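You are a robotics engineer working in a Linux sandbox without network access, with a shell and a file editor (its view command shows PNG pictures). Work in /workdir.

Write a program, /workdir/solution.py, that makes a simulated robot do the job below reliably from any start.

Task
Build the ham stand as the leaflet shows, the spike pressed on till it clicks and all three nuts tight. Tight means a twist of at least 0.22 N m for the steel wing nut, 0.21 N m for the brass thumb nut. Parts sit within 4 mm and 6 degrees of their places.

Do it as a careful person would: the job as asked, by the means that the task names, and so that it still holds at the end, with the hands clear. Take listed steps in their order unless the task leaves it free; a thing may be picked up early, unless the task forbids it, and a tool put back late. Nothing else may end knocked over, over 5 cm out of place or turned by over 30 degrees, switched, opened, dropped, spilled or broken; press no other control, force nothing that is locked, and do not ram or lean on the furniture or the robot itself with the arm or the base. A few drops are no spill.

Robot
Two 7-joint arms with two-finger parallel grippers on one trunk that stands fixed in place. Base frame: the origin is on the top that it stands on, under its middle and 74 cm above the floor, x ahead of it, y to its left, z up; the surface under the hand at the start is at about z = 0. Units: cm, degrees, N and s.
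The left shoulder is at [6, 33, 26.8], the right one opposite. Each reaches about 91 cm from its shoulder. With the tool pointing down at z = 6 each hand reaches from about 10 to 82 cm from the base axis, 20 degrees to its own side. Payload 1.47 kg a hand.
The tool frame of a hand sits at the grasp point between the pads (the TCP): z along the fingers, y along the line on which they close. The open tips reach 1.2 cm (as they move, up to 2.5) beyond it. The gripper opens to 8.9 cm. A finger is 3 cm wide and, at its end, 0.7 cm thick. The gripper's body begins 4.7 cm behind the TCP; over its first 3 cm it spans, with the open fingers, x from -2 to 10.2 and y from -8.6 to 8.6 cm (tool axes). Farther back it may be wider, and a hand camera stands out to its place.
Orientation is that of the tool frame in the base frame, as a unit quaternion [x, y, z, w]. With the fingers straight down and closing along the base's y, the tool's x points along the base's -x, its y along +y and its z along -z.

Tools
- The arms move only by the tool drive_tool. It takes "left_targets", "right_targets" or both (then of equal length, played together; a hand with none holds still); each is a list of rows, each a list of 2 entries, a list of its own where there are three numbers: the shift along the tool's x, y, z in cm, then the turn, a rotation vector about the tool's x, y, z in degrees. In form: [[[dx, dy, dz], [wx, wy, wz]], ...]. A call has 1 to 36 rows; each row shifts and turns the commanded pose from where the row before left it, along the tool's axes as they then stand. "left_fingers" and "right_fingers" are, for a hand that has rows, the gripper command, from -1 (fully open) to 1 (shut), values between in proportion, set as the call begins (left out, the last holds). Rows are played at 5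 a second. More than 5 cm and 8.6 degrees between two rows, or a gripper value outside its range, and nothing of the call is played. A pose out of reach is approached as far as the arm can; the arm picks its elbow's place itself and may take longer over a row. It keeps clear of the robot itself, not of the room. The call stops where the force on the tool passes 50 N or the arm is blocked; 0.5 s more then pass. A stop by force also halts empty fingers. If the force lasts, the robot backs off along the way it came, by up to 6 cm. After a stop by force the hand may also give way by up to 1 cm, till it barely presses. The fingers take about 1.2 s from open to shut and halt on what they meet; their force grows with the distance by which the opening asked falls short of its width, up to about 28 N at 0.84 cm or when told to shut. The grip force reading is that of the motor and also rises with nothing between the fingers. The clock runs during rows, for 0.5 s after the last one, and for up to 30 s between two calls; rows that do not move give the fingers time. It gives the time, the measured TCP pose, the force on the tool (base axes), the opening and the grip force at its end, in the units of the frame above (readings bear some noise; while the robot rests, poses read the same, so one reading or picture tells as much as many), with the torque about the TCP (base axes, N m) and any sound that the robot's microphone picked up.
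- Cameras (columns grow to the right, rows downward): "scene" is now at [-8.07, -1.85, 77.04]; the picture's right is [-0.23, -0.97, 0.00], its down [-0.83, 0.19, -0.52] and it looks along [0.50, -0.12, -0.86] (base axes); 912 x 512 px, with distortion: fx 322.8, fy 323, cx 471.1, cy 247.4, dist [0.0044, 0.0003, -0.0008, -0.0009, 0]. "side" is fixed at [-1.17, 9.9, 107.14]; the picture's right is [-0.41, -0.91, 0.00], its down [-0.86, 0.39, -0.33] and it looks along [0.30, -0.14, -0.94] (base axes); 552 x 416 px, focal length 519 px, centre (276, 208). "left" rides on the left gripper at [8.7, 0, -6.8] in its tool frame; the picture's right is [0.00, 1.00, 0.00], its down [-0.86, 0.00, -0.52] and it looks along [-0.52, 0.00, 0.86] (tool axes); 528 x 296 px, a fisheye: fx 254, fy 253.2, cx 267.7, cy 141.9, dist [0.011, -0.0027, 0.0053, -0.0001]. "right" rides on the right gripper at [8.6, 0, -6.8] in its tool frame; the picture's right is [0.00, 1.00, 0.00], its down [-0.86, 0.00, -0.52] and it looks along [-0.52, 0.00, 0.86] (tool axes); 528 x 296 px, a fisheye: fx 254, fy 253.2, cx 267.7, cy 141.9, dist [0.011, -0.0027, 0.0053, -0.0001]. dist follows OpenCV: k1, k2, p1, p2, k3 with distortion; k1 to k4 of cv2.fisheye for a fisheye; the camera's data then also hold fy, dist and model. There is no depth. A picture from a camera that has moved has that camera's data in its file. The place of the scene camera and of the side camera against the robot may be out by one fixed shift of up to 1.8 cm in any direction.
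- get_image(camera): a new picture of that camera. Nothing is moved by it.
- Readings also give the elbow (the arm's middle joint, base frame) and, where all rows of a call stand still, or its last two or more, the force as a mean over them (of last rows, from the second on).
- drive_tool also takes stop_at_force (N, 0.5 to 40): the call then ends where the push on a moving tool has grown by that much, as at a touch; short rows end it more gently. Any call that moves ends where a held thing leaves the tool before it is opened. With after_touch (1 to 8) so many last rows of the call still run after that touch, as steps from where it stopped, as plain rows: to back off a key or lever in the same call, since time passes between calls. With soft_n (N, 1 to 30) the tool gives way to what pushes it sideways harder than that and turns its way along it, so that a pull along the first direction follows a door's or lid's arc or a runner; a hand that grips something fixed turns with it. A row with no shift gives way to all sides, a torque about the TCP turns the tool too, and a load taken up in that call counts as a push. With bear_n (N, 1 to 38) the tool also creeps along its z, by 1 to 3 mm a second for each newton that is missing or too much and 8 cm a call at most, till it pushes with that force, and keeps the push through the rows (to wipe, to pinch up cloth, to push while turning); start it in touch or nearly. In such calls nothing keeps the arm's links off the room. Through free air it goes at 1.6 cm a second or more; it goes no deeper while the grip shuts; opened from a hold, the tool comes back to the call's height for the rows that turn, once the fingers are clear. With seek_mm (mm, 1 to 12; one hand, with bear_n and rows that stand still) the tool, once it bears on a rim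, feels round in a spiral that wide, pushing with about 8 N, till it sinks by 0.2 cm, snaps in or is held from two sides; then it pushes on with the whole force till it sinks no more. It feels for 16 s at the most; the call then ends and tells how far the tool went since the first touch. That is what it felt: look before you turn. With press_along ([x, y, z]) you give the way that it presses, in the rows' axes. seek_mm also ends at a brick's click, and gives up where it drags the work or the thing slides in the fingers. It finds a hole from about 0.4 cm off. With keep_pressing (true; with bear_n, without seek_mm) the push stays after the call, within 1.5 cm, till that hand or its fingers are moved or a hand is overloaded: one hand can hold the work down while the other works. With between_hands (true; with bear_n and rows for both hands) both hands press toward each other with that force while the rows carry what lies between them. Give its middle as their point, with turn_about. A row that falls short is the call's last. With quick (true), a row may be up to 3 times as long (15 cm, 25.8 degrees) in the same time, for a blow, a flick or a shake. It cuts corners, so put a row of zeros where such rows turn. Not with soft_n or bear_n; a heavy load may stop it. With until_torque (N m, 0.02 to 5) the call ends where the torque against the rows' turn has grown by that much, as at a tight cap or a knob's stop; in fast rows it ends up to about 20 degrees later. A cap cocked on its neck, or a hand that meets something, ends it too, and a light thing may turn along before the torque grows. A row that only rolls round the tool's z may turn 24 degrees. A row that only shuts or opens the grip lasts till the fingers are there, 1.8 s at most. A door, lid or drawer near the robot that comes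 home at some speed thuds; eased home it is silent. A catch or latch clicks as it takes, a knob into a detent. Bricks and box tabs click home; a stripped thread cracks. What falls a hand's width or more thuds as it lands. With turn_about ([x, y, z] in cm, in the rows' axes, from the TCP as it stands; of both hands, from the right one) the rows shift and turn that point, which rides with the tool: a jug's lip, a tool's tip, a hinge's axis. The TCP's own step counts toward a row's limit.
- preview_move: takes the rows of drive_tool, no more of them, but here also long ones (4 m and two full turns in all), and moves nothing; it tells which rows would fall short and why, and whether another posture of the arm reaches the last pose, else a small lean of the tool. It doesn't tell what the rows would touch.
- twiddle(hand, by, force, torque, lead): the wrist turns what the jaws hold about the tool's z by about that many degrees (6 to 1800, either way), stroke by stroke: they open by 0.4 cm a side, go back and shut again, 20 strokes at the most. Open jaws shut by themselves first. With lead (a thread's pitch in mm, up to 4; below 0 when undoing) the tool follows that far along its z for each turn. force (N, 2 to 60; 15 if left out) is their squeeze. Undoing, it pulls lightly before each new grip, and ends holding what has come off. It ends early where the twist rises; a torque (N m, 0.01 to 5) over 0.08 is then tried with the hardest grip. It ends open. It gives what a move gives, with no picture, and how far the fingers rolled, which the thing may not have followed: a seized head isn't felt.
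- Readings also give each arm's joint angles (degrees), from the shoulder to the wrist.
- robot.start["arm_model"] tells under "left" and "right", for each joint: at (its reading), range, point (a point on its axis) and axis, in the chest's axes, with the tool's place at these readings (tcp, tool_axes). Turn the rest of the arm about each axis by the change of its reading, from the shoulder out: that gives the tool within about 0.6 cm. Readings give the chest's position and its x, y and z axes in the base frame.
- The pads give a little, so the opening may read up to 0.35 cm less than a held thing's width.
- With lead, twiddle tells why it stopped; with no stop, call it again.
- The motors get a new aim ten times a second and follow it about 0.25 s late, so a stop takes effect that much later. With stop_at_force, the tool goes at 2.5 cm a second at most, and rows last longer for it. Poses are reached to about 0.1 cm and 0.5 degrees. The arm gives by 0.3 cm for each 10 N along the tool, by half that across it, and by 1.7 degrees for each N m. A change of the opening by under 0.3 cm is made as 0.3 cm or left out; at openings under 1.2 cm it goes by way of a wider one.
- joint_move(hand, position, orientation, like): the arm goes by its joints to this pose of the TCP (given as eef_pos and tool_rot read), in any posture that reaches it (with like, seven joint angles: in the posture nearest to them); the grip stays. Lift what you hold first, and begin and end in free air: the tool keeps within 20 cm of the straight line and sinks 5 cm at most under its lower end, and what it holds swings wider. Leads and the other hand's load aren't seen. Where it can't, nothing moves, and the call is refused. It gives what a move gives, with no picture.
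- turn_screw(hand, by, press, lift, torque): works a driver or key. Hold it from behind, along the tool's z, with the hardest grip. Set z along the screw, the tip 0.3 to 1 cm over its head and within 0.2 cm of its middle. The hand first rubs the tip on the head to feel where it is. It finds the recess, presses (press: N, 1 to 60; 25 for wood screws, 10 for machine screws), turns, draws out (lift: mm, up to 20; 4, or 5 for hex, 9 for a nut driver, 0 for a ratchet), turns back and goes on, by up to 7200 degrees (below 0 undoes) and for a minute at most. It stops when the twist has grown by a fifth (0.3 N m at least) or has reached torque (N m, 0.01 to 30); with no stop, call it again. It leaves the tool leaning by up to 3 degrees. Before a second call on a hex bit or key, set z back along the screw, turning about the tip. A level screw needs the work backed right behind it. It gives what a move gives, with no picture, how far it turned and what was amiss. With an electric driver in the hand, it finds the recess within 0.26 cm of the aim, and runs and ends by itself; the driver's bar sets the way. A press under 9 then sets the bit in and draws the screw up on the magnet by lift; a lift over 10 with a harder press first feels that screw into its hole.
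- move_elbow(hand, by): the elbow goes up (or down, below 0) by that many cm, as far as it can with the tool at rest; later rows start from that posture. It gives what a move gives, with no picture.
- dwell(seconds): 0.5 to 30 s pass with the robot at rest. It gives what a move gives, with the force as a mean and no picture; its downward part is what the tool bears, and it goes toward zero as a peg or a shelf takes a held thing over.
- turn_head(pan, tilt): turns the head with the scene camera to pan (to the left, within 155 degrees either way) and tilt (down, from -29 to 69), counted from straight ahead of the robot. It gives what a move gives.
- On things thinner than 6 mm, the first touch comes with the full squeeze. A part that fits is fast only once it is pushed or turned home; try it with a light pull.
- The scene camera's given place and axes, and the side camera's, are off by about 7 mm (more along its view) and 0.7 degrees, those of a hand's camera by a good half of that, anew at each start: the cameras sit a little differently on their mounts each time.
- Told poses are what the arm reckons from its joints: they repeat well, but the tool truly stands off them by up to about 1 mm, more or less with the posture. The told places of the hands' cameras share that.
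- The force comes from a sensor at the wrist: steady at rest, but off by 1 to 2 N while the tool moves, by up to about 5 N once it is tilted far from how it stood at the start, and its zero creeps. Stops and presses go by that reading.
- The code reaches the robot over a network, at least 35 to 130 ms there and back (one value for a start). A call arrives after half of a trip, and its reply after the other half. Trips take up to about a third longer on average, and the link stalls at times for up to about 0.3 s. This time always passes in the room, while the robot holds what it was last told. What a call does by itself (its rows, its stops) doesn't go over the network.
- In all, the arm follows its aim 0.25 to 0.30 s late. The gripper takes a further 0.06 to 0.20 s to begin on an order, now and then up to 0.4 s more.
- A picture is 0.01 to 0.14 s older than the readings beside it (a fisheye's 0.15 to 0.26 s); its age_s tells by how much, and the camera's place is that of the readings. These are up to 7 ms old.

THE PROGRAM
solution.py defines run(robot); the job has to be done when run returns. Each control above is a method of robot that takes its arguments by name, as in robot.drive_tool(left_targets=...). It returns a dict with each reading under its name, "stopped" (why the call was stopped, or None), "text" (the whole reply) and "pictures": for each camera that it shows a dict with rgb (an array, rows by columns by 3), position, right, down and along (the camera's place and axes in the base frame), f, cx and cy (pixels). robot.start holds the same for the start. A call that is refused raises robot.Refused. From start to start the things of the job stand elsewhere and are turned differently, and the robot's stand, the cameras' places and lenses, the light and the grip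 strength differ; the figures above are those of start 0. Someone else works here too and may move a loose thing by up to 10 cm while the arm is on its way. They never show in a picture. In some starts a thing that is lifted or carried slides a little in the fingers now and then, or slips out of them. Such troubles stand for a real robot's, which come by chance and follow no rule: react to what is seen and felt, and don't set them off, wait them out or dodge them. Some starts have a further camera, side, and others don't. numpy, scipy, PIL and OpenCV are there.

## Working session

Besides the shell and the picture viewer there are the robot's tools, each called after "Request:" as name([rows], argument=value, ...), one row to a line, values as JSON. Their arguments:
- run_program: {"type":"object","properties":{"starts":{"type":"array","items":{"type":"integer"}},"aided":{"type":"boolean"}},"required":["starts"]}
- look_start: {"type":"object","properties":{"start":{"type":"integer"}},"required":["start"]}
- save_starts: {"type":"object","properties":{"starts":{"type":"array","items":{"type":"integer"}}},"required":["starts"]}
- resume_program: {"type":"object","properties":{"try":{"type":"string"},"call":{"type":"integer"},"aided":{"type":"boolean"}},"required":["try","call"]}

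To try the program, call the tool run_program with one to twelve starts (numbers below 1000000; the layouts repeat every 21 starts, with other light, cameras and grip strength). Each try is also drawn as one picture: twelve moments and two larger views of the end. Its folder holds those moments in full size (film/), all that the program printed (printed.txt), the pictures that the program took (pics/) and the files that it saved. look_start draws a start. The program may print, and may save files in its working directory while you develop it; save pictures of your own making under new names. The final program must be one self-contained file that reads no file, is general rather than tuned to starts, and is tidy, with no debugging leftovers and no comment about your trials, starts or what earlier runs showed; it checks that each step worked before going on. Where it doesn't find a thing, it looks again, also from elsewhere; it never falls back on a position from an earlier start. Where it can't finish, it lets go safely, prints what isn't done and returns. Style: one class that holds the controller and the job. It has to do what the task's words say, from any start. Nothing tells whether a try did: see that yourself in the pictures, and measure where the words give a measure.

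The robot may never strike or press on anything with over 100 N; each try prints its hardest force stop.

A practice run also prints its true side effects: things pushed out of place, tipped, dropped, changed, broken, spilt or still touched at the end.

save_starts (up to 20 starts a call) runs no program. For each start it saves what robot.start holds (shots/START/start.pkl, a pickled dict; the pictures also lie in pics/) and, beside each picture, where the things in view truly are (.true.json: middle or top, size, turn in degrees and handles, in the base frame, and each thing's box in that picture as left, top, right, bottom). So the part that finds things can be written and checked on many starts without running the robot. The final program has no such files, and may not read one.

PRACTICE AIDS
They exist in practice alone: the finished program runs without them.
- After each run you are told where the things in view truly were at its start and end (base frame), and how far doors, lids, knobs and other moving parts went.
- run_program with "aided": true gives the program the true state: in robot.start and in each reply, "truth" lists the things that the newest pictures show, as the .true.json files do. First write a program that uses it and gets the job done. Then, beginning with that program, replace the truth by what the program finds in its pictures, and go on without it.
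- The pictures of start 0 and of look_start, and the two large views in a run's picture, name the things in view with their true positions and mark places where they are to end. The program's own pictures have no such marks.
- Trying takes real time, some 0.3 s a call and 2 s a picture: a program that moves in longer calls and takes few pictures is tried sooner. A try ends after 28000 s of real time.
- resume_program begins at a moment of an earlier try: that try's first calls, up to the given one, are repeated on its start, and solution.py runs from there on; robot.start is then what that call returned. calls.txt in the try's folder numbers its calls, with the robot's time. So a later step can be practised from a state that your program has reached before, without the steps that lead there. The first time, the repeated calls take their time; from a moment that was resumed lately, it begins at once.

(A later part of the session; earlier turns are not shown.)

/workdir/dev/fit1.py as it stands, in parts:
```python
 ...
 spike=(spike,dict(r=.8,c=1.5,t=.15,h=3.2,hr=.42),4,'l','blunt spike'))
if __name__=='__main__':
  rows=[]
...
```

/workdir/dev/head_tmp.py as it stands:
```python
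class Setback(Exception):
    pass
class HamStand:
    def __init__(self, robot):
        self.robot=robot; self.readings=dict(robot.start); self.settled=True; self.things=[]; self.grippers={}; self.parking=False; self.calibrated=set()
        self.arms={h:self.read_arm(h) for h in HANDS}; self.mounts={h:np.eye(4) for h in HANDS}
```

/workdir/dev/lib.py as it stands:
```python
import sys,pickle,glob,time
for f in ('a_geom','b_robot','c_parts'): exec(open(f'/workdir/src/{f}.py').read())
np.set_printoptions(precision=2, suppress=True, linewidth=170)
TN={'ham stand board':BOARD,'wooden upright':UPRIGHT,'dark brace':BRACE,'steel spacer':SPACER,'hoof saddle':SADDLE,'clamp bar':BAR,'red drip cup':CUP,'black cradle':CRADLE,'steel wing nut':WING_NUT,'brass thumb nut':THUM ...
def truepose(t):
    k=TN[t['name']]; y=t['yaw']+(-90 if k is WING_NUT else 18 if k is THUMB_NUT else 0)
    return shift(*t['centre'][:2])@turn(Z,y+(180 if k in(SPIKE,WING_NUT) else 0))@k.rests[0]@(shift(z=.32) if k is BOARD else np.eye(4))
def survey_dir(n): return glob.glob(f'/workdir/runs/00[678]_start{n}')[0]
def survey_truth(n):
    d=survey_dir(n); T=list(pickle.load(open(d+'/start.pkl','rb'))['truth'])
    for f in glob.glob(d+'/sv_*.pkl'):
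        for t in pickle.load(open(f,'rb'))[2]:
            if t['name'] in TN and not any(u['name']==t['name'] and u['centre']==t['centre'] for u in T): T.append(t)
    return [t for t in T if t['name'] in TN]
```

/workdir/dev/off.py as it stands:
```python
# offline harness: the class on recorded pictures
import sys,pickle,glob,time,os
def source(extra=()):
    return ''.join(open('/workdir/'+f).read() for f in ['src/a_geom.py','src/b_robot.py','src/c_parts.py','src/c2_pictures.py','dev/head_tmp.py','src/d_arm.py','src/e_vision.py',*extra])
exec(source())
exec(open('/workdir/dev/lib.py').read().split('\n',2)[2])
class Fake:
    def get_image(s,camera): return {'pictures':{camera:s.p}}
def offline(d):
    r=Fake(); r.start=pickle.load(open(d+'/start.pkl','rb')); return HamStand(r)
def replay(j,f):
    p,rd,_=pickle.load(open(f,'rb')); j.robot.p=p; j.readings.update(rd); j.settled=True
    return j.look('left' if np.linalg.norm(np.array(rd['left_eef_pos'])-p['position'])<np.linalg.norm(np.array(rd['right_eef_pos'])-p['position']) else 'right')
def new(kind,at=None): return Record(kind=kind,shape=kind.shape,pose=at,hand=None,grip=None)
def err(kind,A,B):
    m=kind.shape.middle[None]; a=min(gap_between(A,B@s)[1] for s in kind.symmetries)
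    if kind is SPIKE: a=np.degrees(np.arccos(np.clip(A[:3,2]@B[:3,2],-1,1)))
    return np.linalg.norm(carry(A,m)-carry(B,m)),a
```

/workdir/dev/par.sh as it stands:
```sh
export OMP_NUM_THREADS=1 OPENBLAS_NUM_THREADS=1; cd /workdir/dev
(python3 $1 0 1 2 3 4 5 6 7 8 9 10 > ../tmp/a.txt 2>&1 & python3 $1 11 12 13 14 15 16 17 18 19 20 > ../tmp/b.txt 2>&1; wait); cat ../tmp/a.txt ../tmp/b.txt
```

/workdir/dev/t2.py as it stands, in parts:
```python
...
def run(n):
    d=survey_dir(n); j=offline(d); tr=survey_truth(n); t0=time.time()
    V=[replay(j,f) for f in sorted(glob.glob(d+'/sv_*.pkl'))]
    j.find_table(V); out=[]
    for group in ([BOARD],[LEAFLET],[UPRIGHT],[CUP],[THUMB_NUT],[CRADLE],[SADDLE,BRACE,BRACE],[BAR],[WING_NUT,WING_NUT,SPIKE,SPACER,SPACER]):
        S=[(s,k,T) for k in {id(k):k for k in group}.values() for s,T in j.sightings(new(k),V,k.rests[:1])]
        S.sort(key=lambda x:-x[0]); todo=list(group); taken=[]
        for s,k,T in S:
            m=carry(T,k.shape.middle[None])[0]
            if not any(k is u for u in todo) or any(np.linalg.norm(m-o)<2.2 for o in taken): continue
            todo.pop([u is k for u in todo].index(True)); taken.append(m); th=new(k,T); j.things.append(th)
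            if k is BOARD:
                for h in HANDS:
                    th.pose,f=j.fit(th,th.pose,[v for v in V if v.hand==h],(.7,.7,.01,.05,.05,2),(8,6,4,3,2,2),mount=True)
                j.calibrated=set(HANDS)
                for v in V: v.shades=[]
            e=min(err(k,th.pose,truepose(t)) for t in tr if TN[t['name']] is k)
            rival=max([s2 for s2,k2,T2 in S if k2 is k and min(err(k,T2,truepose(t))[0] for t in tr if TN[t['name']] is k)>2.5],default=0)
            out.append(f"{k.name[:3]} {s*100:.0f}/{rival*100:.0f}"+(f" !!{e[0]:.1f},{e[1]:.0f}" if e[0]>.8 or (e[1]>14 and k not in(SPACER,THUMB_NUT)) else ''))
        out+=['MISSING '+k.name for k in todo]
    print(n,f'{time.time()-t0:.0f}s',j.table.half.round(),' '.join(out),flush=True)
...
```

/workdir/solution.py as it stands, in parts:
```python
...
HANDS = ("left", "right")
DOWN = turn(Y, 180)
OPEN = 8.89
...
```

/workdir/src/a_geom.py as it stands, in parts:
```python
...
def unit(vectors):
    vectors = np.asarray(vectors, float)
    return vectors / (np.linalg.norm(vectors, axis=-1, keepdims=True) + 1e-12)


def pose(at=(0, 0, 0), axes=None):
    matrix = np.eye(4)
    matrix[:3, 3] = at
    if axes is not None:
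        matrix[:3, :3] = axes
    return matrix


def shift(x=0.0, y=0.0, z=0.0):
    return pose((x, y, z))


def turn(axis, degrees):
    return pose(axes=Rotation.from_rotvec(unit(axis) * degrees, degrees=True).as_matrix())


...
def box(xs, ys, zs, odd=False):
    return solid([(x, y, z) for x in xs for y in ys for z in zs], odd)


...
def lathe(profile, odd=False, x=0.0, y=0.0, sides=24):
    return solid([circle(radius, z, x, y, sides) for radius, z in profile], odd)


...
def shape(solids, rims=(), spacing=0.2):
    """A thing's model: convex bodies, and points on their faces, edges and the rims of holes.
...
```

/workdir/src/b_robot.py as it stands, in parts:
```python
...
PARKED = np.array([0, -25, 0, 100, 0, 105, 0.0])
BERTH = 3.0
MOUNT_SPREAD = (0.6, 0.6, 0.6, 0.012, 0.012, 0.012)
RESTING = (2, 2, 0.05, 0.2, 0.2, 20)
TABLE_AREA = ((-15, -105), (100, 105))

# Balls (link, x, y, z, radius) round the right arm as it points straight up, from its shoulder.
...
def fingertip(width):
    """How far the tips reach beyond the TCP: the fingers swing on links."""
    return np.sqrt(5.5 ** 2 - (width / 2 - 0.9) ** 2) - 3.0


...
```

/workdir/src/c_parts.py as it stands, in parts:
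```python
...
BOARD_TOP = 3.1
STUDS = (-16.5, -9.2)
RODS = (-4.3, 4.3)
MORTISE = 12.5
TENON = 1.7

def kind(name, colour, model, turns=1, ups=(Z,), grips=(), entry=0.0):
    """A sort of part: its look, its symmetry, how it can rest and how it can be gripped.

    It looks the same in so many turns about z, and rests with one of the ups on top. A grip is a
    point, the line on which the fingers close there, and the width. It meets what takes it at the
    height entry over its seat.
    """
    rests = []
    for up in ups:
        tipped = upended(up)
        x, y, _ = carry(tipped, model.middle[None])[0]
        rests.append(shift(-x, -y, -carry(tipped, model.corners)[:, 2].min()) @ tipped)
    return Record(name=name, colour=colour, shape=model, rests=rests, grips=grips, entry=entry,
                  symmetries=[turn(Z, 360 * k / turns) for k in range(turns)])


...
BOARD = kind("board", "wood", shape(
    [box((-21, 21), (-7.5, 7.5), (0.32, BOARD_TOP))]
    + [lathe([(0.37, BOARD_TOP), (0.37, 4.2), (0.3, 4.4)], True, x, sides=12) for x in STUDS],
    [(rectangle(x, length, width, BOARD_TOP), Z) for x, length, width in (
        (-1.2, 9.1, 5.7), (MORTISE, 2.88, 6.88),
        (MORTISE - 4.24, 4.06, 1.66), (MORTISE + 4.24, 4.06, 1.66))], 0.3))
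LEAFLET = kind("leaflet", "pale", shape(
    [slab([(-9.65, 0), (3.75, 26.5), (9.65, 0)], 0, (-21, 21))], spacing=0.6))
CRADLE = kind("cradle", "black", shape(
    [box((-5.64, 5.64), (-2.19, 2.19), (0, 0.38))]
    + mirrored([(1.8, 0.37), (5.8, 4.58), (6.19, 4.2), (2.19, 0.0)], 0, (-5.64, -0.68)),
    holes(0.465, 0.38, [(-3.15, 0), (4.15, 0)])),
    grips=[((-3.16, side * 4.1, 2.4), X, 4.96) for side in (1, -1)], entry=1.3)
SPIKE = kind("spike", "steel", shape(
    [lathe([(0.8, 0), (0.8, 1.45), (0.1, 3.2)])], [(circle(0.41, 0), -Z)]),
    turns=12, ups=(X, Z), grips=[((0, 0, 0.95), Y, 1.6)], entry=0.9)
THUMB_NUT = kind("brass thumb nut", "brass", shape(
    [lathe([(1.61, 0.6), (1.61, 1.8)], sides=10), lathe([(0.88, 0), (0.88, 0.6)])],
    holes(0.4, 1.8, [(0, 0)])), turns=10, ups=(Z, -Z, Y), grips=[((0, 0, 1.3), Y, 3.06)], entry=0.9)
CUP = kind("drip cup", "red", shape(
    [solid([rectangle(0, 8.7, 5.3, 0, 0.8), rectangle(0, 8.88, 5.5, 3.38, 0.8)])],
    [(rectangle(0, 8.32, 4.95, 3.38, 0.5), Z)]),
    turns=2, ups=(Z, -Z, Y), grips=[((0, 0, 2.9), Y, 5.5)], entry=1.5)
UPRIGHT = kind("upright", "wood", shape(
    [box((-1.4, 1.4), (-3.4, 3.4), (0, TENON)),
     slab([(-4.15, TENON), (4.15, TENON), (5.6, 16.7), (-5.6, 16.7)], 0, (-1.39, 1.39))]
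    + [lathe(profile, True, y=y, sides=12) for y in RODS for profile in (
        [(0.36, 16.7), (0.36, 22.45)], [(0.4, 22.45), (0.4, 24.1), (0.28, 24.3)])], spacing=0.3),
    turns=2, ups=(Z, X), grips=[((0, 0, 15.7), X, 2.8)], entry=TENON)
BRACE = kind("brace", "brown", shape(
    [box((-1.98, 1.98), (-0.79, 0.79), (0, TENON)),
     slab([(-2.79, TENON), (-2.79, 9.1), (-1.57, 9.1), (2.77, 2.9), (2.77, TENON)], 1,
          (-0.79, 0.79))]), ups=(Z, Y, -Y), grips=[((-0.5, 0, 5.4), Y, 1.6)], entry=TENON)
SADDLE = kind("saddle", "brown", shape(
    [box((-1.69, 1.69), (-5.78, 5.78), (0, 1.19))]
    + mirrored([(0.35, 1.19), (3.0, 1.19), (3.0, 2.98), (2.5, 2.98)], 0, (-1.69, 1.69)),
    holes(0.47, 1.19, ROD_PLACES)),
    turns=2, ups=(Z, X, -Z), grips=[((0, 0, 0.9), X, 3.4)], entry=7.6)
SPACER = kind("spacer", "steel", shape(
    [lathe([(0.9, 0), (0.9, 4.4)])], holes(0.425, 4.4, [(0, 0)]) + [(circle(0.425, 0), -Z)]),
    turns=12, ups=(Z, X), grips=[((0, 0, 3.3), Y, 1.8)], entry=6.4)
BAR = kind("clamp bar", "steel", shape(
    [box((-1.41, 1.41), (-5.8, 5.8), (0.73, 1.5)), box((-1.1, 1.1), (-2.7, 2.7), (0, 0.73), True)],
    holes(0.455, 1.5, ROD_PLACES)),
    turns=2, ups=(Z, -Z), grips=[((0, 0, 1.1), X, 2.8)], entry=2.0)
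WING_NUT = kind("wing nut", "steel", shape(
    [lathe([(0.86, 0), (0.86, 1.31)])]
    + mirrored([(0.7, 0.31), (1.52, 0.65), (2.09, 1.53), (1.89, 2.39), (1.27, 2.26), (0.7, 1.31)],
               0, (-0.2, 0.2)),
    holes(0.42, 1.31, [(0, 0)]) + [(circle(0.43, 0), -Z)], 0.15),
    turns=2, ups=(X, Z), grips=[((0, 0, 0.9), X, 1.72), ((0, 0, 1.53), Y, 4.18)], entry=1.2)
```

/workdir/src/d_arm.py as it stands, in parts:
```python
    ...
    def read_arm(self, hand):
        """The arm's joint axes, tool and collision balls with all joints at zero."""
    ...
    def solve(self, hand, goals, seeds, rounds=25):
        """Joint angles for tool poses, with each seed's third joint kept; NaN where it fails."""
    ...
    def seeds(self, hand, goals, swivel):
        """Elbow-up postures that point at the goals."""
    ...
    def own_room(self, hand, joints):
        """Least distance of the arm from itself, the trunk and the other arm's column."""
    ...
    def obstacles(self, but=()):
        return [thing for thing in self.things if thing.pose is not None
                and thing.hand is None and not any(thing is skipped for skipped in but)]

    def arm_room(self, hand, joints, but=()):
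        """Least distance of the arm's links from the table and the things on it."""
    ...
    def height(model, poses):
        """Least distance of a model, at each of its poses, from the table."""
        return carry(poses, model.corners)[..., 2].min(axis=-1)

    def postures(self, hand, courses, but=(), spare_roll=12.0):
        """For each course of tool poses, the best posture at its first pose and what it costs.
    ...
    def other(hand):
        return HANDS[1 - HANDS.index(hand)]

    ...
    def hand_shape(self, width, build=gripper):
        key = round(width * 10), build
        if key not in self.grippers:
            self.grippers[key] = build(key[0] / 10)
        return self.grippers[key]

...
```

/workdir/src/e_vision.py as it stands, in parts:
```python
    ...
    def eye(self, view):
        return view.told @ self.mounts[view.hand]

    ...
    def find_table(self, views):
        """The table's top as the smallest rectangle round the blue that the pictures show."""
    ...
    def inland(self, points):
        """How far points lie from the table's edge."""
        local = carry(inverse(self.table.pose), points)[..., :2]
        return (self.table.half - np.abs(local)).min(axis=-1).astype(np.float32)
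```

```bash
cd /workdir; python3 - <<'E'
import re
s=open('src/c_parts.py').read()
s=s.replace('''    [box((-21, 21), (-7.5, 7.5), (0.32, BOARD_TOP))]
''','''    [box((-21, 21), (-7.5, 7.5), (0.32, BOARD_TOP)), box((-18, 18), (-5, 5), (0, 0.32), True)]
''')
s=s.replace('''def kind(name, colour, model, turns=1, ups=(Z,), grips=(), entry=0.0):''','''def holds(point, axis, width):
    """The tool's poses in a part's frame that shut the fingers on a point, and their costs."""
    forward = unit(np.cross(axis, Z + 1e-6 * X))
    tools, costs = [], []
    for side in (1, -1):
        square = pose(point, np.c_[side * forward, side * axis, np.cross(forward, axis)])
        for angle in range(0, 360, 10):
            for depth, shallow in ((1.5, 0), (1.0, 0.3), (0.6, 0.7), (0.35, 1.5)):
                for aside in (0, 0.5, -0.5, 1, -1):
                    tools.append(square @ turn(Y, angle) @ shift(aside, 0, depth - fingertip(width)))
                    costs.append(shallow + 1.2 * abs(aside))
    return Record(tools=np.array(tools), costs=np.array(costs), width=width)


def kind(name, colour, model, turns=1, ups=(Z,), grips=(), entry=0.0, pitch=0.0):''')
s=s.replace('''    return Record(name=name, colour=colour, shape=model, rests=rests, grips=grips, entry=entry,
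                  symmetries=[turn(Z, 360 * k / turns) for k in range(turns)])''','''    return Record(name=name, colour=colour, shape=model, rests=rests, entry=entry, pitch=pitch,
                  grips=[holds(*grip) for grip in grips],
                  symmetries=np.array([turn(Z, 360 * k / turns) for k in range(turns)]))''')
s=s.replace("grips=[((0, 0, 1.3), Y, 3.06)], entry=0.9)","grips=[((0, 0, 1.3), Y, 3.06)],\n    entry=0.9, pitch=0.125)")
s=s.replace("((0, 0, 1.53), Y, 4.18)], entry=1.2)","((0, 0, 1.53), Y, 4.18)],\n    entry=1.2, pitch=0.125)")
s+='''
# The leaflet's steps: the part, the part that takes it, and its seat in that one's frame.
STEPS = [
    (CRADLE, BOARD, shift(-13.35, 0, BOARD_TOP)),
    (SPIKE, BOARD, shift(STUDS[0], 0, BOARD_TOP + 0.4)),
    (THUMB_NUT, BOARD, shift(STUDS[1], 0, BOARD_TOP + 0.4)),
    (CUP, BOARD, shift(-1.2, 0, BOARD_TOP - 1.5)),
    (UPRIGHT, BOARD, shift(MORTISE, 0, BOARD_TOP - TENON)),
    (BRACE, BOARD, shift(MORTISE - 4.24, 0, BOARD_TOP - TENON) @ turn(Z, 180)),
    (BRACE, BOARD, shift(MORTISE + 4.24, 0, BOARD_TOP - TENON)),
    (SADDLE, UPRIGHT, shift(z=16.7)),
    *[(SPACER, UPRIGHT, shift(0, y, 17.9)) for y in RODS],
    (BAR, UPRIGHT, shift(z=21.57)),
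    *[(WING_NUT, UPRIGHT, shift(0, y, 23.07)) for y in RODS]]
'''
open('src/c_parts.py','w').write(s)
s=open('src/d_arm.py').read()
s=s.replace('Setback','RuntimeError')
open('src/d_arm.py','w').write(s)
s=open('dev/lib.py').read()
s=s.replace("@(shift(z=.32) if k is BOARD else np.eye(4))","")
open('dev/lib.py','w').write(s)
E
cat > src/c3_head.py <<'E'


class HamStand:
    """Finds the parts with the hands' cameras and builds the stand, step by step."""

    def __init__(self, robot):
        self.robot = robot
        self.readings = dict(robot.start)
        self.arms = {hand: self.read_arm(hand) for hand in HANDS}
        self.mounts = {hand: np.eye(4) for hand in HANDS}
        self.calibrated = set()
        self.grippers = {}
        self.settled, self.parking = True, False
        self.table = Record(pose=np.eye(4), half=np.array([150, 150]))
        self.things = [Record(kind=kind, shape=kind.shape, pose=None, hand=None, grip=None,
                              host=None, seat=None)
                       for kind in [BOARD, LEAFLET] + [step[0] for step in STEPS]]
        self.board = self.things[0]

E
cat > src/f_plan.py <<'E'

    # ------------------------------------------------------------------ planning

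    def efforts(self, hand, thing, tools, width, rise, sweep=0):
        """What it costs to reach these tool poses from above and behind, and the postures there.

        The thing comes or leaves by rise, straight up; with sweep, the tool also rolls.
        """
        things = self.obstacles([thing])
        rolls = [turn(Z, angle) for angle in range(-sweep, sweep + 1, 30)]
        wide = self.hand_shape(min(width + GAPE, OPEN))
        room = self.height(self.hand_shape(width), tools) + 0.4
        for offset in [shift(z=-by) for by in (2.5, 5, HOVER)] + rolls:
            rows = np.flatnonzero(room > 0.6)
            room[rows] = np.minimum(room[rows] + 9, self.room(wide, tools[rows] @ offset, things)
                                    + 0.3) if offset is None else np.minimum(
                room[rows], self.room(wide, tools[rows] @ offset, things) + 0.3)
        return room
E

```

```text
(no output)
```

```bash
cd /workdir; cat > src/f_plan.py <<'E'

    # ------------------------------------------------------------------ planning

    def leans(self, tools, width, weight):
        """The cost of these tool poses' lean; infinite where the hand would touch the table."""
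        lean = np.degrees(np.arccos(np.clip(-tools[..., 2, 2], -1, 1)))
        costs = np.where(lean < 76, lean * weight, np.inf)
        upright = np.isfinite(costs)
        costs[upright] += np.where(self.height(self.hand_shape(width), tools[upright]) > 0.22,
                                   0, np.inf)
        return costs

    def efforts(self, hand, thing, tools, width, rise, loaded, sweep=0):
        """What it costs to take or put a thing at these tool poses, and the postures to start from.

        The empty hand comes or goes along its fingers, the loaded one straight up or down by rise.
        With sweep, the tool also rolls by that much either way.
        """
        things = self.obstacles([thing])
        fixed = [other for other in things if other.host or other is self.board]
        loose = [other for other in things if not (other.host or other is self.board)]
        wide, shut = self.hand_shape(min(width + GAPE, OPEN)), self.hand_shape(width)
        rolls = [tools @ turn(Z, angle) for angle in range(-sweep, sweep + 1, 45)]
        stages = [(shut, shift(z=rise * share) @ tools) for share in (0, 0.3, 0.6, 1)]
        stages += [(wide, poses) for poses in rolls + [tools @ shift(z=-by) for by in (2, 4, HOVER)]]
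        costs = np.zeros(len(tools))
        for model, poses in stages:
            rows = np.flatnonzero(np.isfinite(costs))
            room = self.room(model, poses[rows], loose, 1.6)
            clear = (room > 0.35) & (self.room(model, poses[rows], fixed, 0.3) > 0.22)
            costs[rows] = np.where(clear, np.maximum(costs[rows], 2 * (1.6 - room)), np.inf)
        ends = [tools @ shift(z=-HOVER), shift(z=rise) @ tools][::-1 if loaded else 1]
        courses = np.stack([ends[0], tools, ends[1]] + (
            rolls[len(rolls) // 2::-1] + rolls[1:] if sweep else []), axis=1)
        rows, joints = np.flatnonzero(np.isfinite(costs)), np.zeros((len(tools), 7))
        joints[rows], strain = self.postures(hand, courses[rows], [thing])
        costs[rows] += strain
        return costs, joints

    def cheapest(self, hand, thing, tools, costs, *work):
        """For each row of tool poses: the least cost, its column and the posture to start from."""
        wrists = tools[..., :3, 3] - 22 * tools[..., :3, 2]
        stretch = np.linalg.norm(wrists - self.arms[hand].shoulder, axis=-1)
        costs = np.where(stretch < 73, costs, np.inf)
        guesses = costs + np.clip(np.abs(stretch - 44) - 12, 0, None) / 6
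        tried = np.isfinite(costs) & (guesses.argsort(axis=1).argsort(axis=1) < 40)
        totals, joints = np.full(costs.shape, np.inf), np.zeros(costs.shape + (7,))
        totals[tried], joints[tried] = self.efforts(hand, thing, tools[tried], *work)
        best = np.arange(len(tools)), (totals + costs).argmin(axis=1)
        return (totals + costs)[best], best[1], joints[best]

    def plan(self, thing, frames, frame_costs, stances, rise, screwing=False):
        """The best hand and hold to take a thing to a frame; None if there is no way.

        The frames differ only in place and heading. A stance is a cost and a pose in such a frame.
        """
        best, kind = Record(cost=np.inf), thing.kind
        for grip in kind.grips[:1 if screwing else None]:
            picks = (thing.pose @ kind.symmetries) @ grip.tools[:, None]
            pick_costs = self.leans(picks, grip.width, 1 / 30)
            own = grip.costs + np.where(screwing & (np.abs(grip.tools[:, :2, 2:]).max(axis=(1, 2))
                                                    > 0.01), np.inf, 0)
            own = np.array([own + cost + self.leans(frames[0] @ stance @ grip.tools, grip.width,
                                                    1 / 30) for cost, stance in stances])
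            guesses = (own + pick_costs.min(axis=1)).ravel()
            order = np.argsort(guesses)[:np.isfinite(guesses).sum()]
            wide = self.hand_shape(min(grip.width + GAPE, OPEN))
            for first in range(0, min(len(order), 240), 12):
                if guesses[order[first]] + frame_costs.min() + 0.7 > best.cost:
                    break
                stance, hold = np.divmod(order[first:first + 12], len(grip.tools))
                free = self.room(wide, thing.pose @ grip.tools[hold], [thing], 0.4) > 0.3
                for hand in HANDS if free.any() else ():
                    costs, _, starts = self.cheapest(hand, thing, picks[hold], np.where(
                        free[:, None], pick_costs[hold], np.inf), grip.width, LIFT, False)
                    goals = frames @ np.array([stances[k][1] for k in stance])[:, None]
                    costs, frame, ends = self.cheapest(
                        hand, thing, goals @ grip.tools[hold][:, None],
                        (costs + own[stance, hold])[:, None] + frame_costs,
                        grip.width, rise, True, 90 * screwing)
                    k = costs.argmin()
                    if costs[k] < best.cost:
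                        best = Record(cost=costs[k], hand=hand, start=starts[k], end=ends[k],
                                      tool=grip.tools[hold[k]], width=grip.width,
                                      goal=goals[k, frame[k]])
        return best if np.isfinite(best.cost) else None

    def plan_seating(self, thing, seat):
        kind = thing.kind
        turns = SPACER.symmetries if kind.pitch else kind.symmetries
        return self.plan(thing, seat @ turns, np.zeros(len(turns)), [(0, np.eye(4))],
                         kind.entry + 2.5, kind.pitch > 0)

    def plan_staging(self, thing, seat):
        """A way to put a thing down, upright if it can be, where a hand can take it to its seat."""
        kind = thing.kind
        spots = np.array([(x, y, 0) for x in range(14, 62, 4) for y in range(-60, 61, 4)], float)
        frames = np.array([pose(spot) for spot in spots])
        room = self.room(shape([lathe([(kind.shape.radius, 0), (kind.shape.radius, 9)], sides=8)],
                               spacing=0.6), frames, self.obstacles([thing]), 9)
        hand = min(HANDS, key=lambda side: np.linalg.norm(self.arms[side].shoulder - seat[:3, 3]))
        reach = np.linalg.norm((spots - self.arms[hand].shoulder)[:, :2], axis=1)
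        costs = (9 - room) / 3 + np.clip(np.abs(reach - 42) - 12, 0, None) / 3
        costs += np.linalg.norm(spots - thing.pose[:3, 3], axis=1) / 60
        good = (room > 2.5) & (self.inland(spots) > kind.shape.radius + 8)
        headings = np.array([turn(Z, angle) for angle in range(0, 360, 45)])
        frames = (frames[good, None] @ headings).reshape(-1, 4, 4)
        stances = [(0, kind.rests[-1] if kind.rests[-1][2, 2] > 0.9 else np.eye(4))]
        if kind in (SPIKE, WING_NUT) and thing.pose[2, 2] < 0.9:
            for angle in (10, 20, -10, -20):
                tipped = turn(Y, angle)
                stances.append(((angle / 12) ** 2,
                                shift(z=-self.height(kind.shape, tipped)) @ tipped))
        return self.plan(thing, frames, np.repeat(costs[good], len(headings)), stances, LIFT)
E
python3 - <<'E'
s=open('/workdir/src/b_robot.py').read()
s=s.replace("BERTH = 3.0\n","BERTH = 3.0\nGAPE = 1.6\nHOVER = 7.0\nLIFT = 5.0\n")
open('/workdir/src/b_robot.py','w').write(s)
s=open('/workdir/dev/off.py').read()
s=s.replace("'dev/head_tmp.py','src/d_arm.py','src/e_vision.py',","'src/c3_head.py','src/d_arm.py','src/e_vision.py','src/f_plan.py',")
s=s.replace("hand=None,grip=None)","hand=None,grip=None,host=None,seat=None)")
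s+='''
def truemap(j,tr):
    for t in tr:
        k=TN[t['name']]; next(u for u in j.things if u.kind is k and u.pose is None).pose=truepose(t)
'''
open('/workdir/dev/off.py','w').write(s)
E
cat > dev/t3.py <<'E'
from off import *
def lean(T): return np.degrees(np.arccos(np.clip(-T[2,2],-1,1)))
def run(n):
    j=offline(survey_dir(n)); truemap(j,survey_truth(n)); out=[]; t00=time.time()
    j.find_table([replay(j,f) for f in sorted(glob.glob(survey_dir(n)+'/sv_*.pkl'))])
    for kind,hk,seat in STEPS:
        host=next(t for t in j.things if t.kind is hk); th=next(t for t in j.things if t.kind is kind and t.host is None)
        S=host.pose@seat; o=kind.name[:3]+':'
        for k in range(3):
            t0=time.time(); p=j.plan_seating(th,S) if th.pose[2,2]>.9 else None
            if p:
                o+=f"{p.hand[0].upper()}{p.cost:.1f}"+(f"/{lean(p.goal@p.tool):.0f}°" if lean(p.goal@p.tool)>1 else ''); break
            p=j.plan_staging(th,S)
            if not p: o+='!!NONE'; break
            o+=f"{p.hand[0]}{p.cost:.1f}/{lean(p.goal@p.tool):.0f}°>"
            th.pose=pose(p.goal[:3,3]*(1,1,0))@turn(Z,np.degrees(np.arctan2(-p.goal[0,1],p.goal[1,1])))
        else: o+='!!LOOP'
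        out.append(o); th.pose=S; th.host=host
    print(n,f'{time.time()-t00:.0f}s',' '.join(out),flush=True)
for n in sys.argv[1:]: run(int(n))
E
cd dev; time python3 t3.py 0 8
```

```text
0 12s cra:R0.7 spi:!!NONE bra:R0.5 dri:L3.2/10° upr:R1.4 bra:R4.8/20° bra:R5.9/40° sad:L0.7 spa:L0.3 spa:L0.3 cla:L0.7 win:!!NONE win:!!NONE
8 24s cra:L0.0 spi:!!NONE bra:l3.2/20°>L0.3 dri:L1.4 upr:L1.6 bra:L4.5/20° bra:r2.3/10°>r0.8/10°>r0.8/10°>!!LOOP sad:L2.5 spa:L3.4/20° spa:L1.3 cla:L3.5/10° win:l8.5/70°>L0.8 win:r9.0/70°>L2.0
real	0m36.905s
user	0m39.832s
sys	0m0.235s
```

```bash
cd /workdir; python3 - <<'E'
s=open('/workdir/src/f_plan.py').read()
a=s.index("        stances = [(0, kind.rests[-1]"); b=s.index("        return self.plan(thing, frames, np.repeat")
s=s[:a]+'''        stances = [(0, np.eye(4))]
        if thing.pose[2, 2] < 0.9:
            stances.append((12, pose(-thing.pose[:3, 3] * (1, 1, 0)) @ thing.pose))
            for angle in (15, 20, 25, -15, -20, -25) if kind in (SPIKE, WING_NUT) else ():
                tipped = turn(Y, angle)
                stances.append(((angle / 14) ** 2,
                                shift(z=-self.height(kind.shape, tipped)) @ tipped))
'''+s[b:]
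open('/workdir/src/f_plan.py','w').write(s)
s=open('/workdir/src/c_parts.py').read()
s=s.replace("range(0, 360, 10):\n            for depth","range(0, 360, 5):\n            for depth")
s=s.replace("grips=[((-0.5, 0, 5.4), Y, 1.6)], entry=TENON)","entry=TENON,\n    grips=[((-0.5, 0, 5.4), Y, 1.6), ((1.3, 0, 3.6), Y, 1.6)])")
open('/workdir/src/c_parts.py','w').write(s)
s=open('/workdir/dev/t3.py').read()
s=s.replace("th.pose=pose(p.goal[:3,3]*(1,1,0))@turn","th.pose=p.goal if p.goal[2,2]<.5 else pose(p.goal[:3,3]*(1,1,0))@turn")
open('/workdir/dev/t3.py','w').write(s)
E
time bash dev/par.sh t3.py
```

```text
0 37s cra:R0.7 spi:l8.8/65°>L0.7 bra:R0.5 dri:L3.2/5° upr:R1.4 bra:R4.5/25° bra:r2.5/5°>r0.5/5°>r0.5/5°>!!LOOP sad:L0.7 spa:L0.3 spa:L0.3 cla:L0.7 win:r18.3/40°>r8.8/70°>R1.2 win:!!NONE
1 28s cra:L3.4/20° spi:l8.1/65°>L4.8/20° bra:l1.9/15°>L3.2 dri:L2.1/5° upr:L0.0 bra:L3.5/15° bra:R6.0/10° sad:L0.7 spa:L1.0 spa:L0.3 cla:L1.0 win:r10.3/65°>R1.7 win:r11.4/25°>R1.0
2 23s cra:L0.0 spi:l8.7/65°>R1.6 bra:R2.7 dri:L0.3 upr:R1.6 bra:R5.4/30° bra:R4.7/30° sad:R2.0 spa:R2.0/10° spa:R1.6/10° cla:R1.3 win:r10.2/70°>R1.6 win:r10.9/25°>R1.5
3 40s cra:R0.3/5° spi:l8.3/65°>L4.7/20° bra:L5.0 dri:L4.0/20° upr:R0.8 bra:R3.1/20° bra:L7.1/5° sad:L0.7 spa:L3.9/30° spa:L0.7/10° cla:L0.8 win:r21.9/40°>r8.6/70°>R1.7 win:r7.3/25°>R1.0
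4 19s cra:R0.0 spi:l11.6/65°>L3.0 bra:R2.4 dri:L0.5 upr:R0.5 bra:L4.5/10° bra:R6.0/10° sad:L0.7 spa:L0.3 spa:L0.3 cla:L0.7 win:r8.7/25°>R1.0 win:l10.7/60°>R1.8
5 29s cra:R0.0 spi:l8.3/65°>L1.3 bra:r1.9/5°>R0.5 dri:L2.0 upr:R1.3 bra:R4.6/30° bra:r1.6/0°>r0.1/0°>r0.1/0°>!!LOOP sad:L2.9 spa:R1.2 spa:L0.3 cla:L1.0/5° win:l12.7/65°>R1.1 win:r18.8/40°>r8.2/25°>R1.5
6 49s cra:R0.0 spi:r7.9/65°>R0.7 bra:L0.7 dri:R2.2 upr:R1.8 bra:R6.0/30° bra:r4.3/5°>r1.5/5°>r1.5/5°>!!LOOP sad:L0.7 spa:R2.1/5° spa:R1.8/10° cla:L1.1 win:r9.0/55°>R2.8 win:r9.6/25°>R2.0
7 21s cra:R0.0 spi:l8.1/65°>L2.4 bra:L6.0 dri:L3.1/20° upr:L0.8 bra:R3.2/30° bra:R4.2/10° sad:L0.7 spa:R0.5 spa:L1.6/10° cla:L1.5 win:r7.8/55°>R0.7 win:r7.5/25°>R1.6
8 44s cra:L0.0 spi:l8.4/65°>L0.7 bra:l3.2/20°>L0.3 dri:L1.4/5° upr:L1.6 bra:L4.5/20° bra:r2.3/10°>r0.9/5°>r0.6/5°>!!LOOP sad:L2.5 spa:L3.3/15° spa:L1.3 cla:L3.5/10° win:l7.6/55°>L0.8 win:r7.8/55°>L1.7
9 17s cra:R0.0 spi:l9.6/65°>L2.3 bra:L1.6 dri:L0.3 upr:R1.5 bra:R5.4/30° bra:R6.5/30° sad:L1.1 spa:L0.3 spa:R0.9 cla:R1.2 win:l8.8/65°>R3.6 win:r10.2/70°>R1.7
10 33s cra:L5.2/20° spi:l9.4/65°>R4.4/25° bra:L3.2 dri:R1.8/10° upr:R1.6 bra:L4.9/10° bra:R8.6/5° sad:L1.1 spa:L1.8/10° spa:L3.4/10° cla:R0.7 win:r8.0/70°>R0.7 win:r7.7/25°>R1.0
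11 28s cra:R0.0 spi:r13.4/60°>L2.9 bra:L2.3 dri:L3.4/20° upr:L0.0 bra:L2.7/10° bra:R6.0/10° sad:r3.0/0°>R0.7 spa:R0.9 spa:L1.6/10° cla:L0.7 win:l11.5/25°>R1.6 win:l11.5/60°>R2.2
12 32s cra:R0.0 spi:l10.0/65°>L3.3 bra:l3.2/15°>L2.5 dri:L0.7 upr:R1.2 bra:l3.0/0°>R2.4/25° bra:R7.3/30° sad:L0.7 spa:L1.4/10° spa:R1.8/15° cla:L0.7 win:r8.6/70°>R1.0 win:l8.2/70°>L0.7
13 23s cra:L0.0 spi:r14.7/5°>r13.8/5°>r13.8/5°>!!LOOP bra:L0.3 dri:L1.1 upr:R1.4 bra:R4.9/25° bra:R3.3/30° sad:R1.7 spa:R1.3/5° spa:R2.2/20° cla:R5.4/20° win:r8.1/25°>R1.2 win:r8.8/25°>R0.7
14 21s cra:R1.0 spi:r8.5/65°>R1.3 bra:L0.3 dri:R3.5 upr:R1.3 bra:R3.5/25° bra:R3.2/30° sad:R2.7/5° spa:R1.5/10° spa:R0.4 cla:R1.0 win:r11.0/60°>R1.1 win:r7.6/70°>R1.8
15 39s cra:R0.0 spi:l8.2/65°>L1.3 bra:L0.3 dri:R3.0 upr:R1.3 bra:R4.8/20° bra:r0.6/0°>r0.0/0°>r0.0/0°>!!LOOP sad:R1.9 spa:R2.6/25° spa:R0.7/10° cla:L0.7 win:l10.5/70°>R1.1 win:l11.2/60°>L3.3
16 24s cra:L3.1 spi:l10.6/65°>L3.7/10° bra:l2.0/10°>l0.5/0°>l0.5/0°>!!LOOP dri:L3.6/5° upr:R0.0 bra:R2.3/25° bra:R1.4/15° sad:L3.6/5° spa:R1.2 spa:R1.1/15° cla:L0.7 win:r12.8/70°>L1.0 win:l7.8/55°>L0.7
17 34s cra:L0.0 spi:l9.4/65°>L0.7 bra:L0.3 dri:L1.1 upr:L0.6 bra:L3.6/20° bra:L2.7/25° sad:L1.0 spa:L3.3/20° spa:L4.5/30° cla:L1.2/5° win:r7.2/25°>L1.7 win:r8.6/60°>L0.8
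18 21s cra:L0.3 spi:l12.1/65°>L0.7 bra:L1.5 dri:L2.1 upr:R1.5 bra:R6.5/20° bra:R4.1/30° sad:R1.8 spa:R1.5/10° spa:R2.1/10° cla:R1.1 win:r7.6/25°>R1.2 win:r7.6/25°>R1.6
19 42s cra:R0.1 spi:r7.9/65°>R0.7 bra:r2.2/5°>R0.7 dri:L1.9/5° upr:R1.6 bra:R4.8/20° bra:r2.3/0°>r1.8/0°>r1.8/0°>!!LOOP sad:L0.7 spa:R2.4/25° spa:R0.7 cla:L0.7 win:r7.4/25°>R1.6 win:r20.3/40°>r8.6/25°>R1.9
20 26s cra:L7.3/10° spi:l9.6/65°>L4.3/20° bra:l1.1/0°>l1.7/5°>l1.7/5°>!!LOOP dri:L3.3 upr:R0.0 bra:R3.9/20° bra:L2.0/25° sad:L0.8 spa:L0.8 spa:R1.3/10° cla:L0.7 win:r9.6/70°>L1.3 win:l8.2/25°>R0.7
real	5m41.749s
user	10m23.579s
sys	0m1.969s
```

```bash
cd /workdir; python3 - <<'E'
s=open('/workdir/src/f_plan.py').read()
s=s.replace('''            for first in range(0, min(len(order), 240), 12):
                if guesses[order[first]] + frame_costs.min() + 0.7 > best.cost:
                    break
                stance, hold = np.divmod(order[first:first + 12], len(grip.tools))
''','''            for batch in np.split(order, [12, 36, 84, 180, 372, 756, 1200])[:-1]:
                if not len(batch) or guesses[batch[0]] + frame_costs.min() + 0.7 > best.cost:
                    break
                stance, hold = np.divmod(batch, len(grip.tools))
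''')
s=s.replace("(guesses.argsort(axis=1).argsort(axis=1) < 40)","(guesses.argsort(axis=1).argsort(axis=1)\n                                      < max(4, 480 // len(tools)))")
open('/workdir/src/f_plan.py','w').write(s)
E
cat > dev/t4.py <<'E'
from off import *
def setup(n,step):
    j=offline(survey_dir(n)); truemap(j,survey_truth(n))
    j.find_table([replay(j,f) for f in sorted(glob.glob(survey_dir(n)+'/sv_*.pkl'))])
    for i,(kind,hk,seat) in enumerate(STEPS):
        host=next(t for t in j.things if t.kind is hk); th=next(t for t in j.things if t.kind is kind and t.host is None)
        S=host.pose@seat
        if i==step: return j,th,S
        th.pose=S; th.host=host
def diag(j,hand,T):
    for sw in (0,30,-30,60,-60):
        q=j.solve(hand,T[None],j.seeds(hand,T[None],sw))
        if np.isnan(q).any(): print('  ',hand,sw,'no ik'); continue
        print('  ',hand,sw,q[0].round(),'own %.1f arm %.1f'%(j.own_room(hand,q)[0],j.arm_room(hand,q)[0]))
if __name__=='__main__':
  for n,step in ((0,6),(8,6),(16,2),(20,2),(13,1),(0,12)):
    j,th,S=setup(n,step); t0=time.time(); p=j.plan_seating(th,S); print(n,step,th.kind.name,th.pose[:3,3],S[:3,3],p and (p.hand,p.cost),f'{time.time()-t0:.1f}s')
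    print('   near seat',[(t.kind.name,t.pose[:2,3].round()) for t in j.things if t.host is None and np.linalg.norm((t.pose-S)[:2,3])<17])
    print('   near part',[(t.kind.name,t.pose[:2,3].round()) for t in j.things if t.host is None and np.linalg.norm((t.pose-th.pose)[:2,3])<14])
E
cd dev; python3 t4.py
```

```text
0 6 brace [ 26.6  -50.11   0.  ] [ 26.72 -30.22   1.4 ] ('right', np.float64(5.899336617367685)) 3.8s
   near seat [('board', array([ 28., -13.])), ('wing nut', array([ 22., -40.])), ('wing nut', array([ 13., -24.]))]
   near part [('brace', array([ 27., -50.])), ('wing nut', array([ 22., -40.]))]
8 6 brace [11.7   3.19  0.  ] [21.26 42.42  1.4 ] None 3.5s
   near seat [('board', array([36., 34.]))]
   near part [('brace', array([12.,  3.]))]
16 2 brass thumb nut [58.1 51.5  0. ] [27.7 34.9  3.5] None 0.3s
   near seat [('board', array([28., 26.]))]
   near part [('brass thumb nut', array([58., 51.])), ('clamp bar', array([63., 57.]))]
20 2 brass thumb nut [31.6 62.2  0. ] [27.8 33.5  3.5] None 0.3s
   near seat [('board', array([28., 24.])), ('spacer', array([41., 30.]))]
   near part [('brass thumb nut', array([32., 62.])), ('drip cup', array([24., 74.]))]
13 1 spike [12.08  8.1   0.8 ] [28.49 -9.6   3.5 ] None 0.2s
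   near seat [('board', array([ 28., -26.])), ('brass thumb nut', array([ 16., -10.]))]
   near part [('spike', array([12.,  8.]))]
0 12 wing nut [ 12.86 -24.37   0.86] [ 31.24 -26.21  24.47] None 0.1s
   near seat [('board', array([ 28., -13.]))]
   near part [('wing nut', array([ 13., -24.]))]
```

```bash
cd /workdir/dev; cat > t5.py <<'E'
from t4 import *
j,th,S=setup(16,2)
print('brass seat')
for a in range(0,360,60):
    print(a); diag(j,'left',S@turn(Z,a)@shift(z=3.0)@DOWN)
j,th,S=setup(8,6)
print('brace seat')
for l in (5,10,20):
    T=S@shift(2.3,0,3.0)@turn(Y,l)@turn(Z,180)@DOWN@shift(z=-2.5); print(l,T[:3,0],T[:3,2],j.room(j.hand_shape(3.2),T[None],j.obstacles([th]))); diag(j,'left',T); diag(j,'right',T)
j,th,S=setup(0,12)
print('wing',th.pose[:3,2])
for s in th.kind.symmetries:
    T=pose(th.pose[:3,3]+(0,0,2.3),np.c_[np.cross((th.pose@s)[:3,1],-Z),(th.pose@s)[:3,1],-Z]); print(T[:3,0]); diag(j,'left',T); diag(j,'right',T)
E
python3 t5.py
```

```text
brass seat
0
   left 0 [ -5. -36.   0. 178.   0.  37.  85.] own 4.2 arm 11.5
   left 30 [-26. -38.  30. 177.  28.  41.  67.] own 2.8 arm 11.5
   left -30 [ 16. -38. -30. 177. -28.  41. 103.] own 5.4 arm 11.5
   left 60 [-49. -54.  60. 174.  56.  57.  47.] own -0.6 arm 11.5
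   left -60 [ 39. -54. -60. 174. -56.  57. 123.] own 7.0 arm 11.5
60
   left 0 [ -5. -36.   0. 178.   0.  37. 145.] own 4.2 arm 11.5
   left 30 [-26. -38.  30. 177.  28.  41. 127.] own 2.8 arm 11.5
   left -30 [ 16. -38. -30. 177. -28.  41. 163.] own 5.4 arm 11.5
   left 60 [-49. -54.  60. 174.  56.  57. 107.] own -0.6 arm 11.5
   left -60 [  39.  -54.  -60.  174.  -56.   57. -177.] own 7.0 arm 11.5
120
   left 0 [  -5.  -36.    0.  178.    0.   37. -155.] own 4.2 arm 11.5
   left 30 [ -26.  -38.   30.  177.   28.   41. -173.] own 2.8 arm 11.5
   left -30 [  16.  -38.  -30.  177.  -28.   41. -137.] own 5.4 arm 11.5
   left 60 [-49. -54.  60. 174.  56.  57. 167.] own -0.6 arm 11.5
   left -60 [  39.  -54.  -60.  174.  -56.   57. -117.] own 6.4 arm 11.5
180
   left 0 [ -5. -36.   0. 178.   0.  37. -95.] own 4.2 arm 11.5
   left 30 [ -25.  -38.   30.  177.   28.   41. -113.] own 2.8 arm 11.5
   left -30 [ 16. -38. -30. 177. -28.  41. -77.] own 5.4 arm 11.5
   left 60 [ -49.  -54.   60.  174.   56.   57. -133.] own -0.6 arm 11.5
   left -60 [ 39. -54. -60. 174. -56.  57. -57.] own 7.0 arm 11.5
240
   left 0 [ -5. -36.   0. 178.   0.  37. -35.] own 4.2 arm 11.5
   left 30 [-25. -38.  30. 177.  28.  41. -53.] own 2.8 arm 11.5
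   left -30 [ 16. -38. -30. 177. -28.  41. -17.] own 5.4 arm 11.5
   left 60 [-49. -54.  60. 174.  56.  57. -73.] own -0.6 arm 11.5
   left -60 [ 39. -54. -60. 174. -56.  57.   3.] own 7.0 arm 11.5
300
   left 0 [ -5. -36.   0. 178.   0.  37.  25.] own 4.2 arm 11.5
   left 30 [-26. -38.  30. 177.  28.  41.   7.] own 2.8 arm 11.5
   left -30 [ 16. -38. -30. 177. -28.  41.  43.] own 5.4 arm 11.5
   left 60 [-49. -54.  60. 174.  56.  57. -13.] own -0.6 arm 11.5
   left -60 [ 39. -54. -60. 174. -56.  57.  63.] own 7.0 arm 11.5
brace seat
5 [-0.87  0.48 -0.09] [ 0.08 -0.04 -1.  ] [0.01]
   left 0 [-45. -64.   0. 189.   6.  54. 103.] own -0.3 arm 2.6
   left 30 [-59. -66.  30. 187.  38.  61.  85.] own -1.4 arm 2.6
   left -30 [-32. -66. -30. 188. -27.  57. 121.] own 0.1 arm 2.6
   left 60 [-80. -85.  60. 183.  65.  85.  67.] own -3.5 arm 2.6
   left -60 [-15. -81. -60. 185. -57.  75. 139.] own 1.6 arm 2.6
   right 0 no ik
   right 30 no ik
   right -30 no ik
   right 60 no ik
   right -60 no ik
10 [-0.86  0.48 -0.17] [ 0.15 -0.08 -0.98] [0.98]
   left 0 [-51. -66.   0. 190.  12.  56.  93.] own -0.8 arm 4.4
   left 30 [-66. -69.  30. 188.  43.  64.  76.] own -2.3 arm 3.7
   left -30 [-41. -69. -30. 189. -21.  57. 110.] own -0.6 arm 4.3
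   left 60 [-88. -88.  60. 184.  69.  91.  59.] own -4.0 arm 3.3
   left -60 [-26. -80. -60. 186. -53.  71. 128.] own 0.7 arm 4.3
   right 0 no ik
   right 30 no ik
   right -30 no ik
   right 60 no ik
   right -60 no ik
20 [-0.82  0.46 -0.34] [ 0.3  -0.17 -0.94] [0.74]
   left 0 [-65. -63.   0. 189.  24.  58.  72.] own -0.7 arm 3.7
   left 30 [-82. -66.  30. 187.  51.  69.  57.] own -3.1 arm 3.7
   left -30 [-55. -66. -30. 190.  -9.  56.  89.] own -1.0 arm 4.9
   left 60 [-106.  -87.   60.  184.   74.  100.   42.] own -4.2 arm 3.7
   left -60 [-44. -75. -60. 188. -42.  64. 106.] own -0.1 arm 6.3
   right 0 no ik
   right 30 no ik
   right -30 no ik
   right 60 no ik
   right -60 no ik
wing [-0.97  0.22  0.  ]
[-0.97  0.22  0.  ]
   left 0 [  83.   35.    0.  102.   -0.   43. -110.] own 0.5 arm 3.0
   left 30 [ 57.  40.  30. 101. -26.  46. -93.] own 0.5 arm 2.2
   left -30 [ 109.   40.  -30.  101.   26.   46. -126.] own 0.5 arm 3.4
   left 60 [ 36.  56.  60.  98. -56.  61. -77.] own 0.5 arm -0.1
   left -60 [ 130.   56.  -60.   98.   56.   61. -142.] own -5.6 arm 3.8
   right 0 no ik
   right 30 no ik
   right -30 no ik
   right 60 no ik
   right -60 no ik
[ 0.97 -0.22  0.  ]
   left 0 [ 83.  35.   0. 102.  -0.  43.  70.] own 0.5 arm 3.0
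   left 30 [ 57.  40.  30. 101. -26.  46.  87.] own 0.5 arm 2.2
   left -30 [109.  40. -30. 101.  26.  46.  54.] own 0.5 arm 3.5
   left 60 [ 36.  56.  60.  98. -56.  61. 103.] own 0.5 arm -0.1
   left -60 [130.  56. -60.  98.  56.  61.  38.] own -5.6 arm 3.8
   right 0 no ik
   right 30 no ik
   right -30 no ik
   right 60 no ik
   right -60 no ik
```

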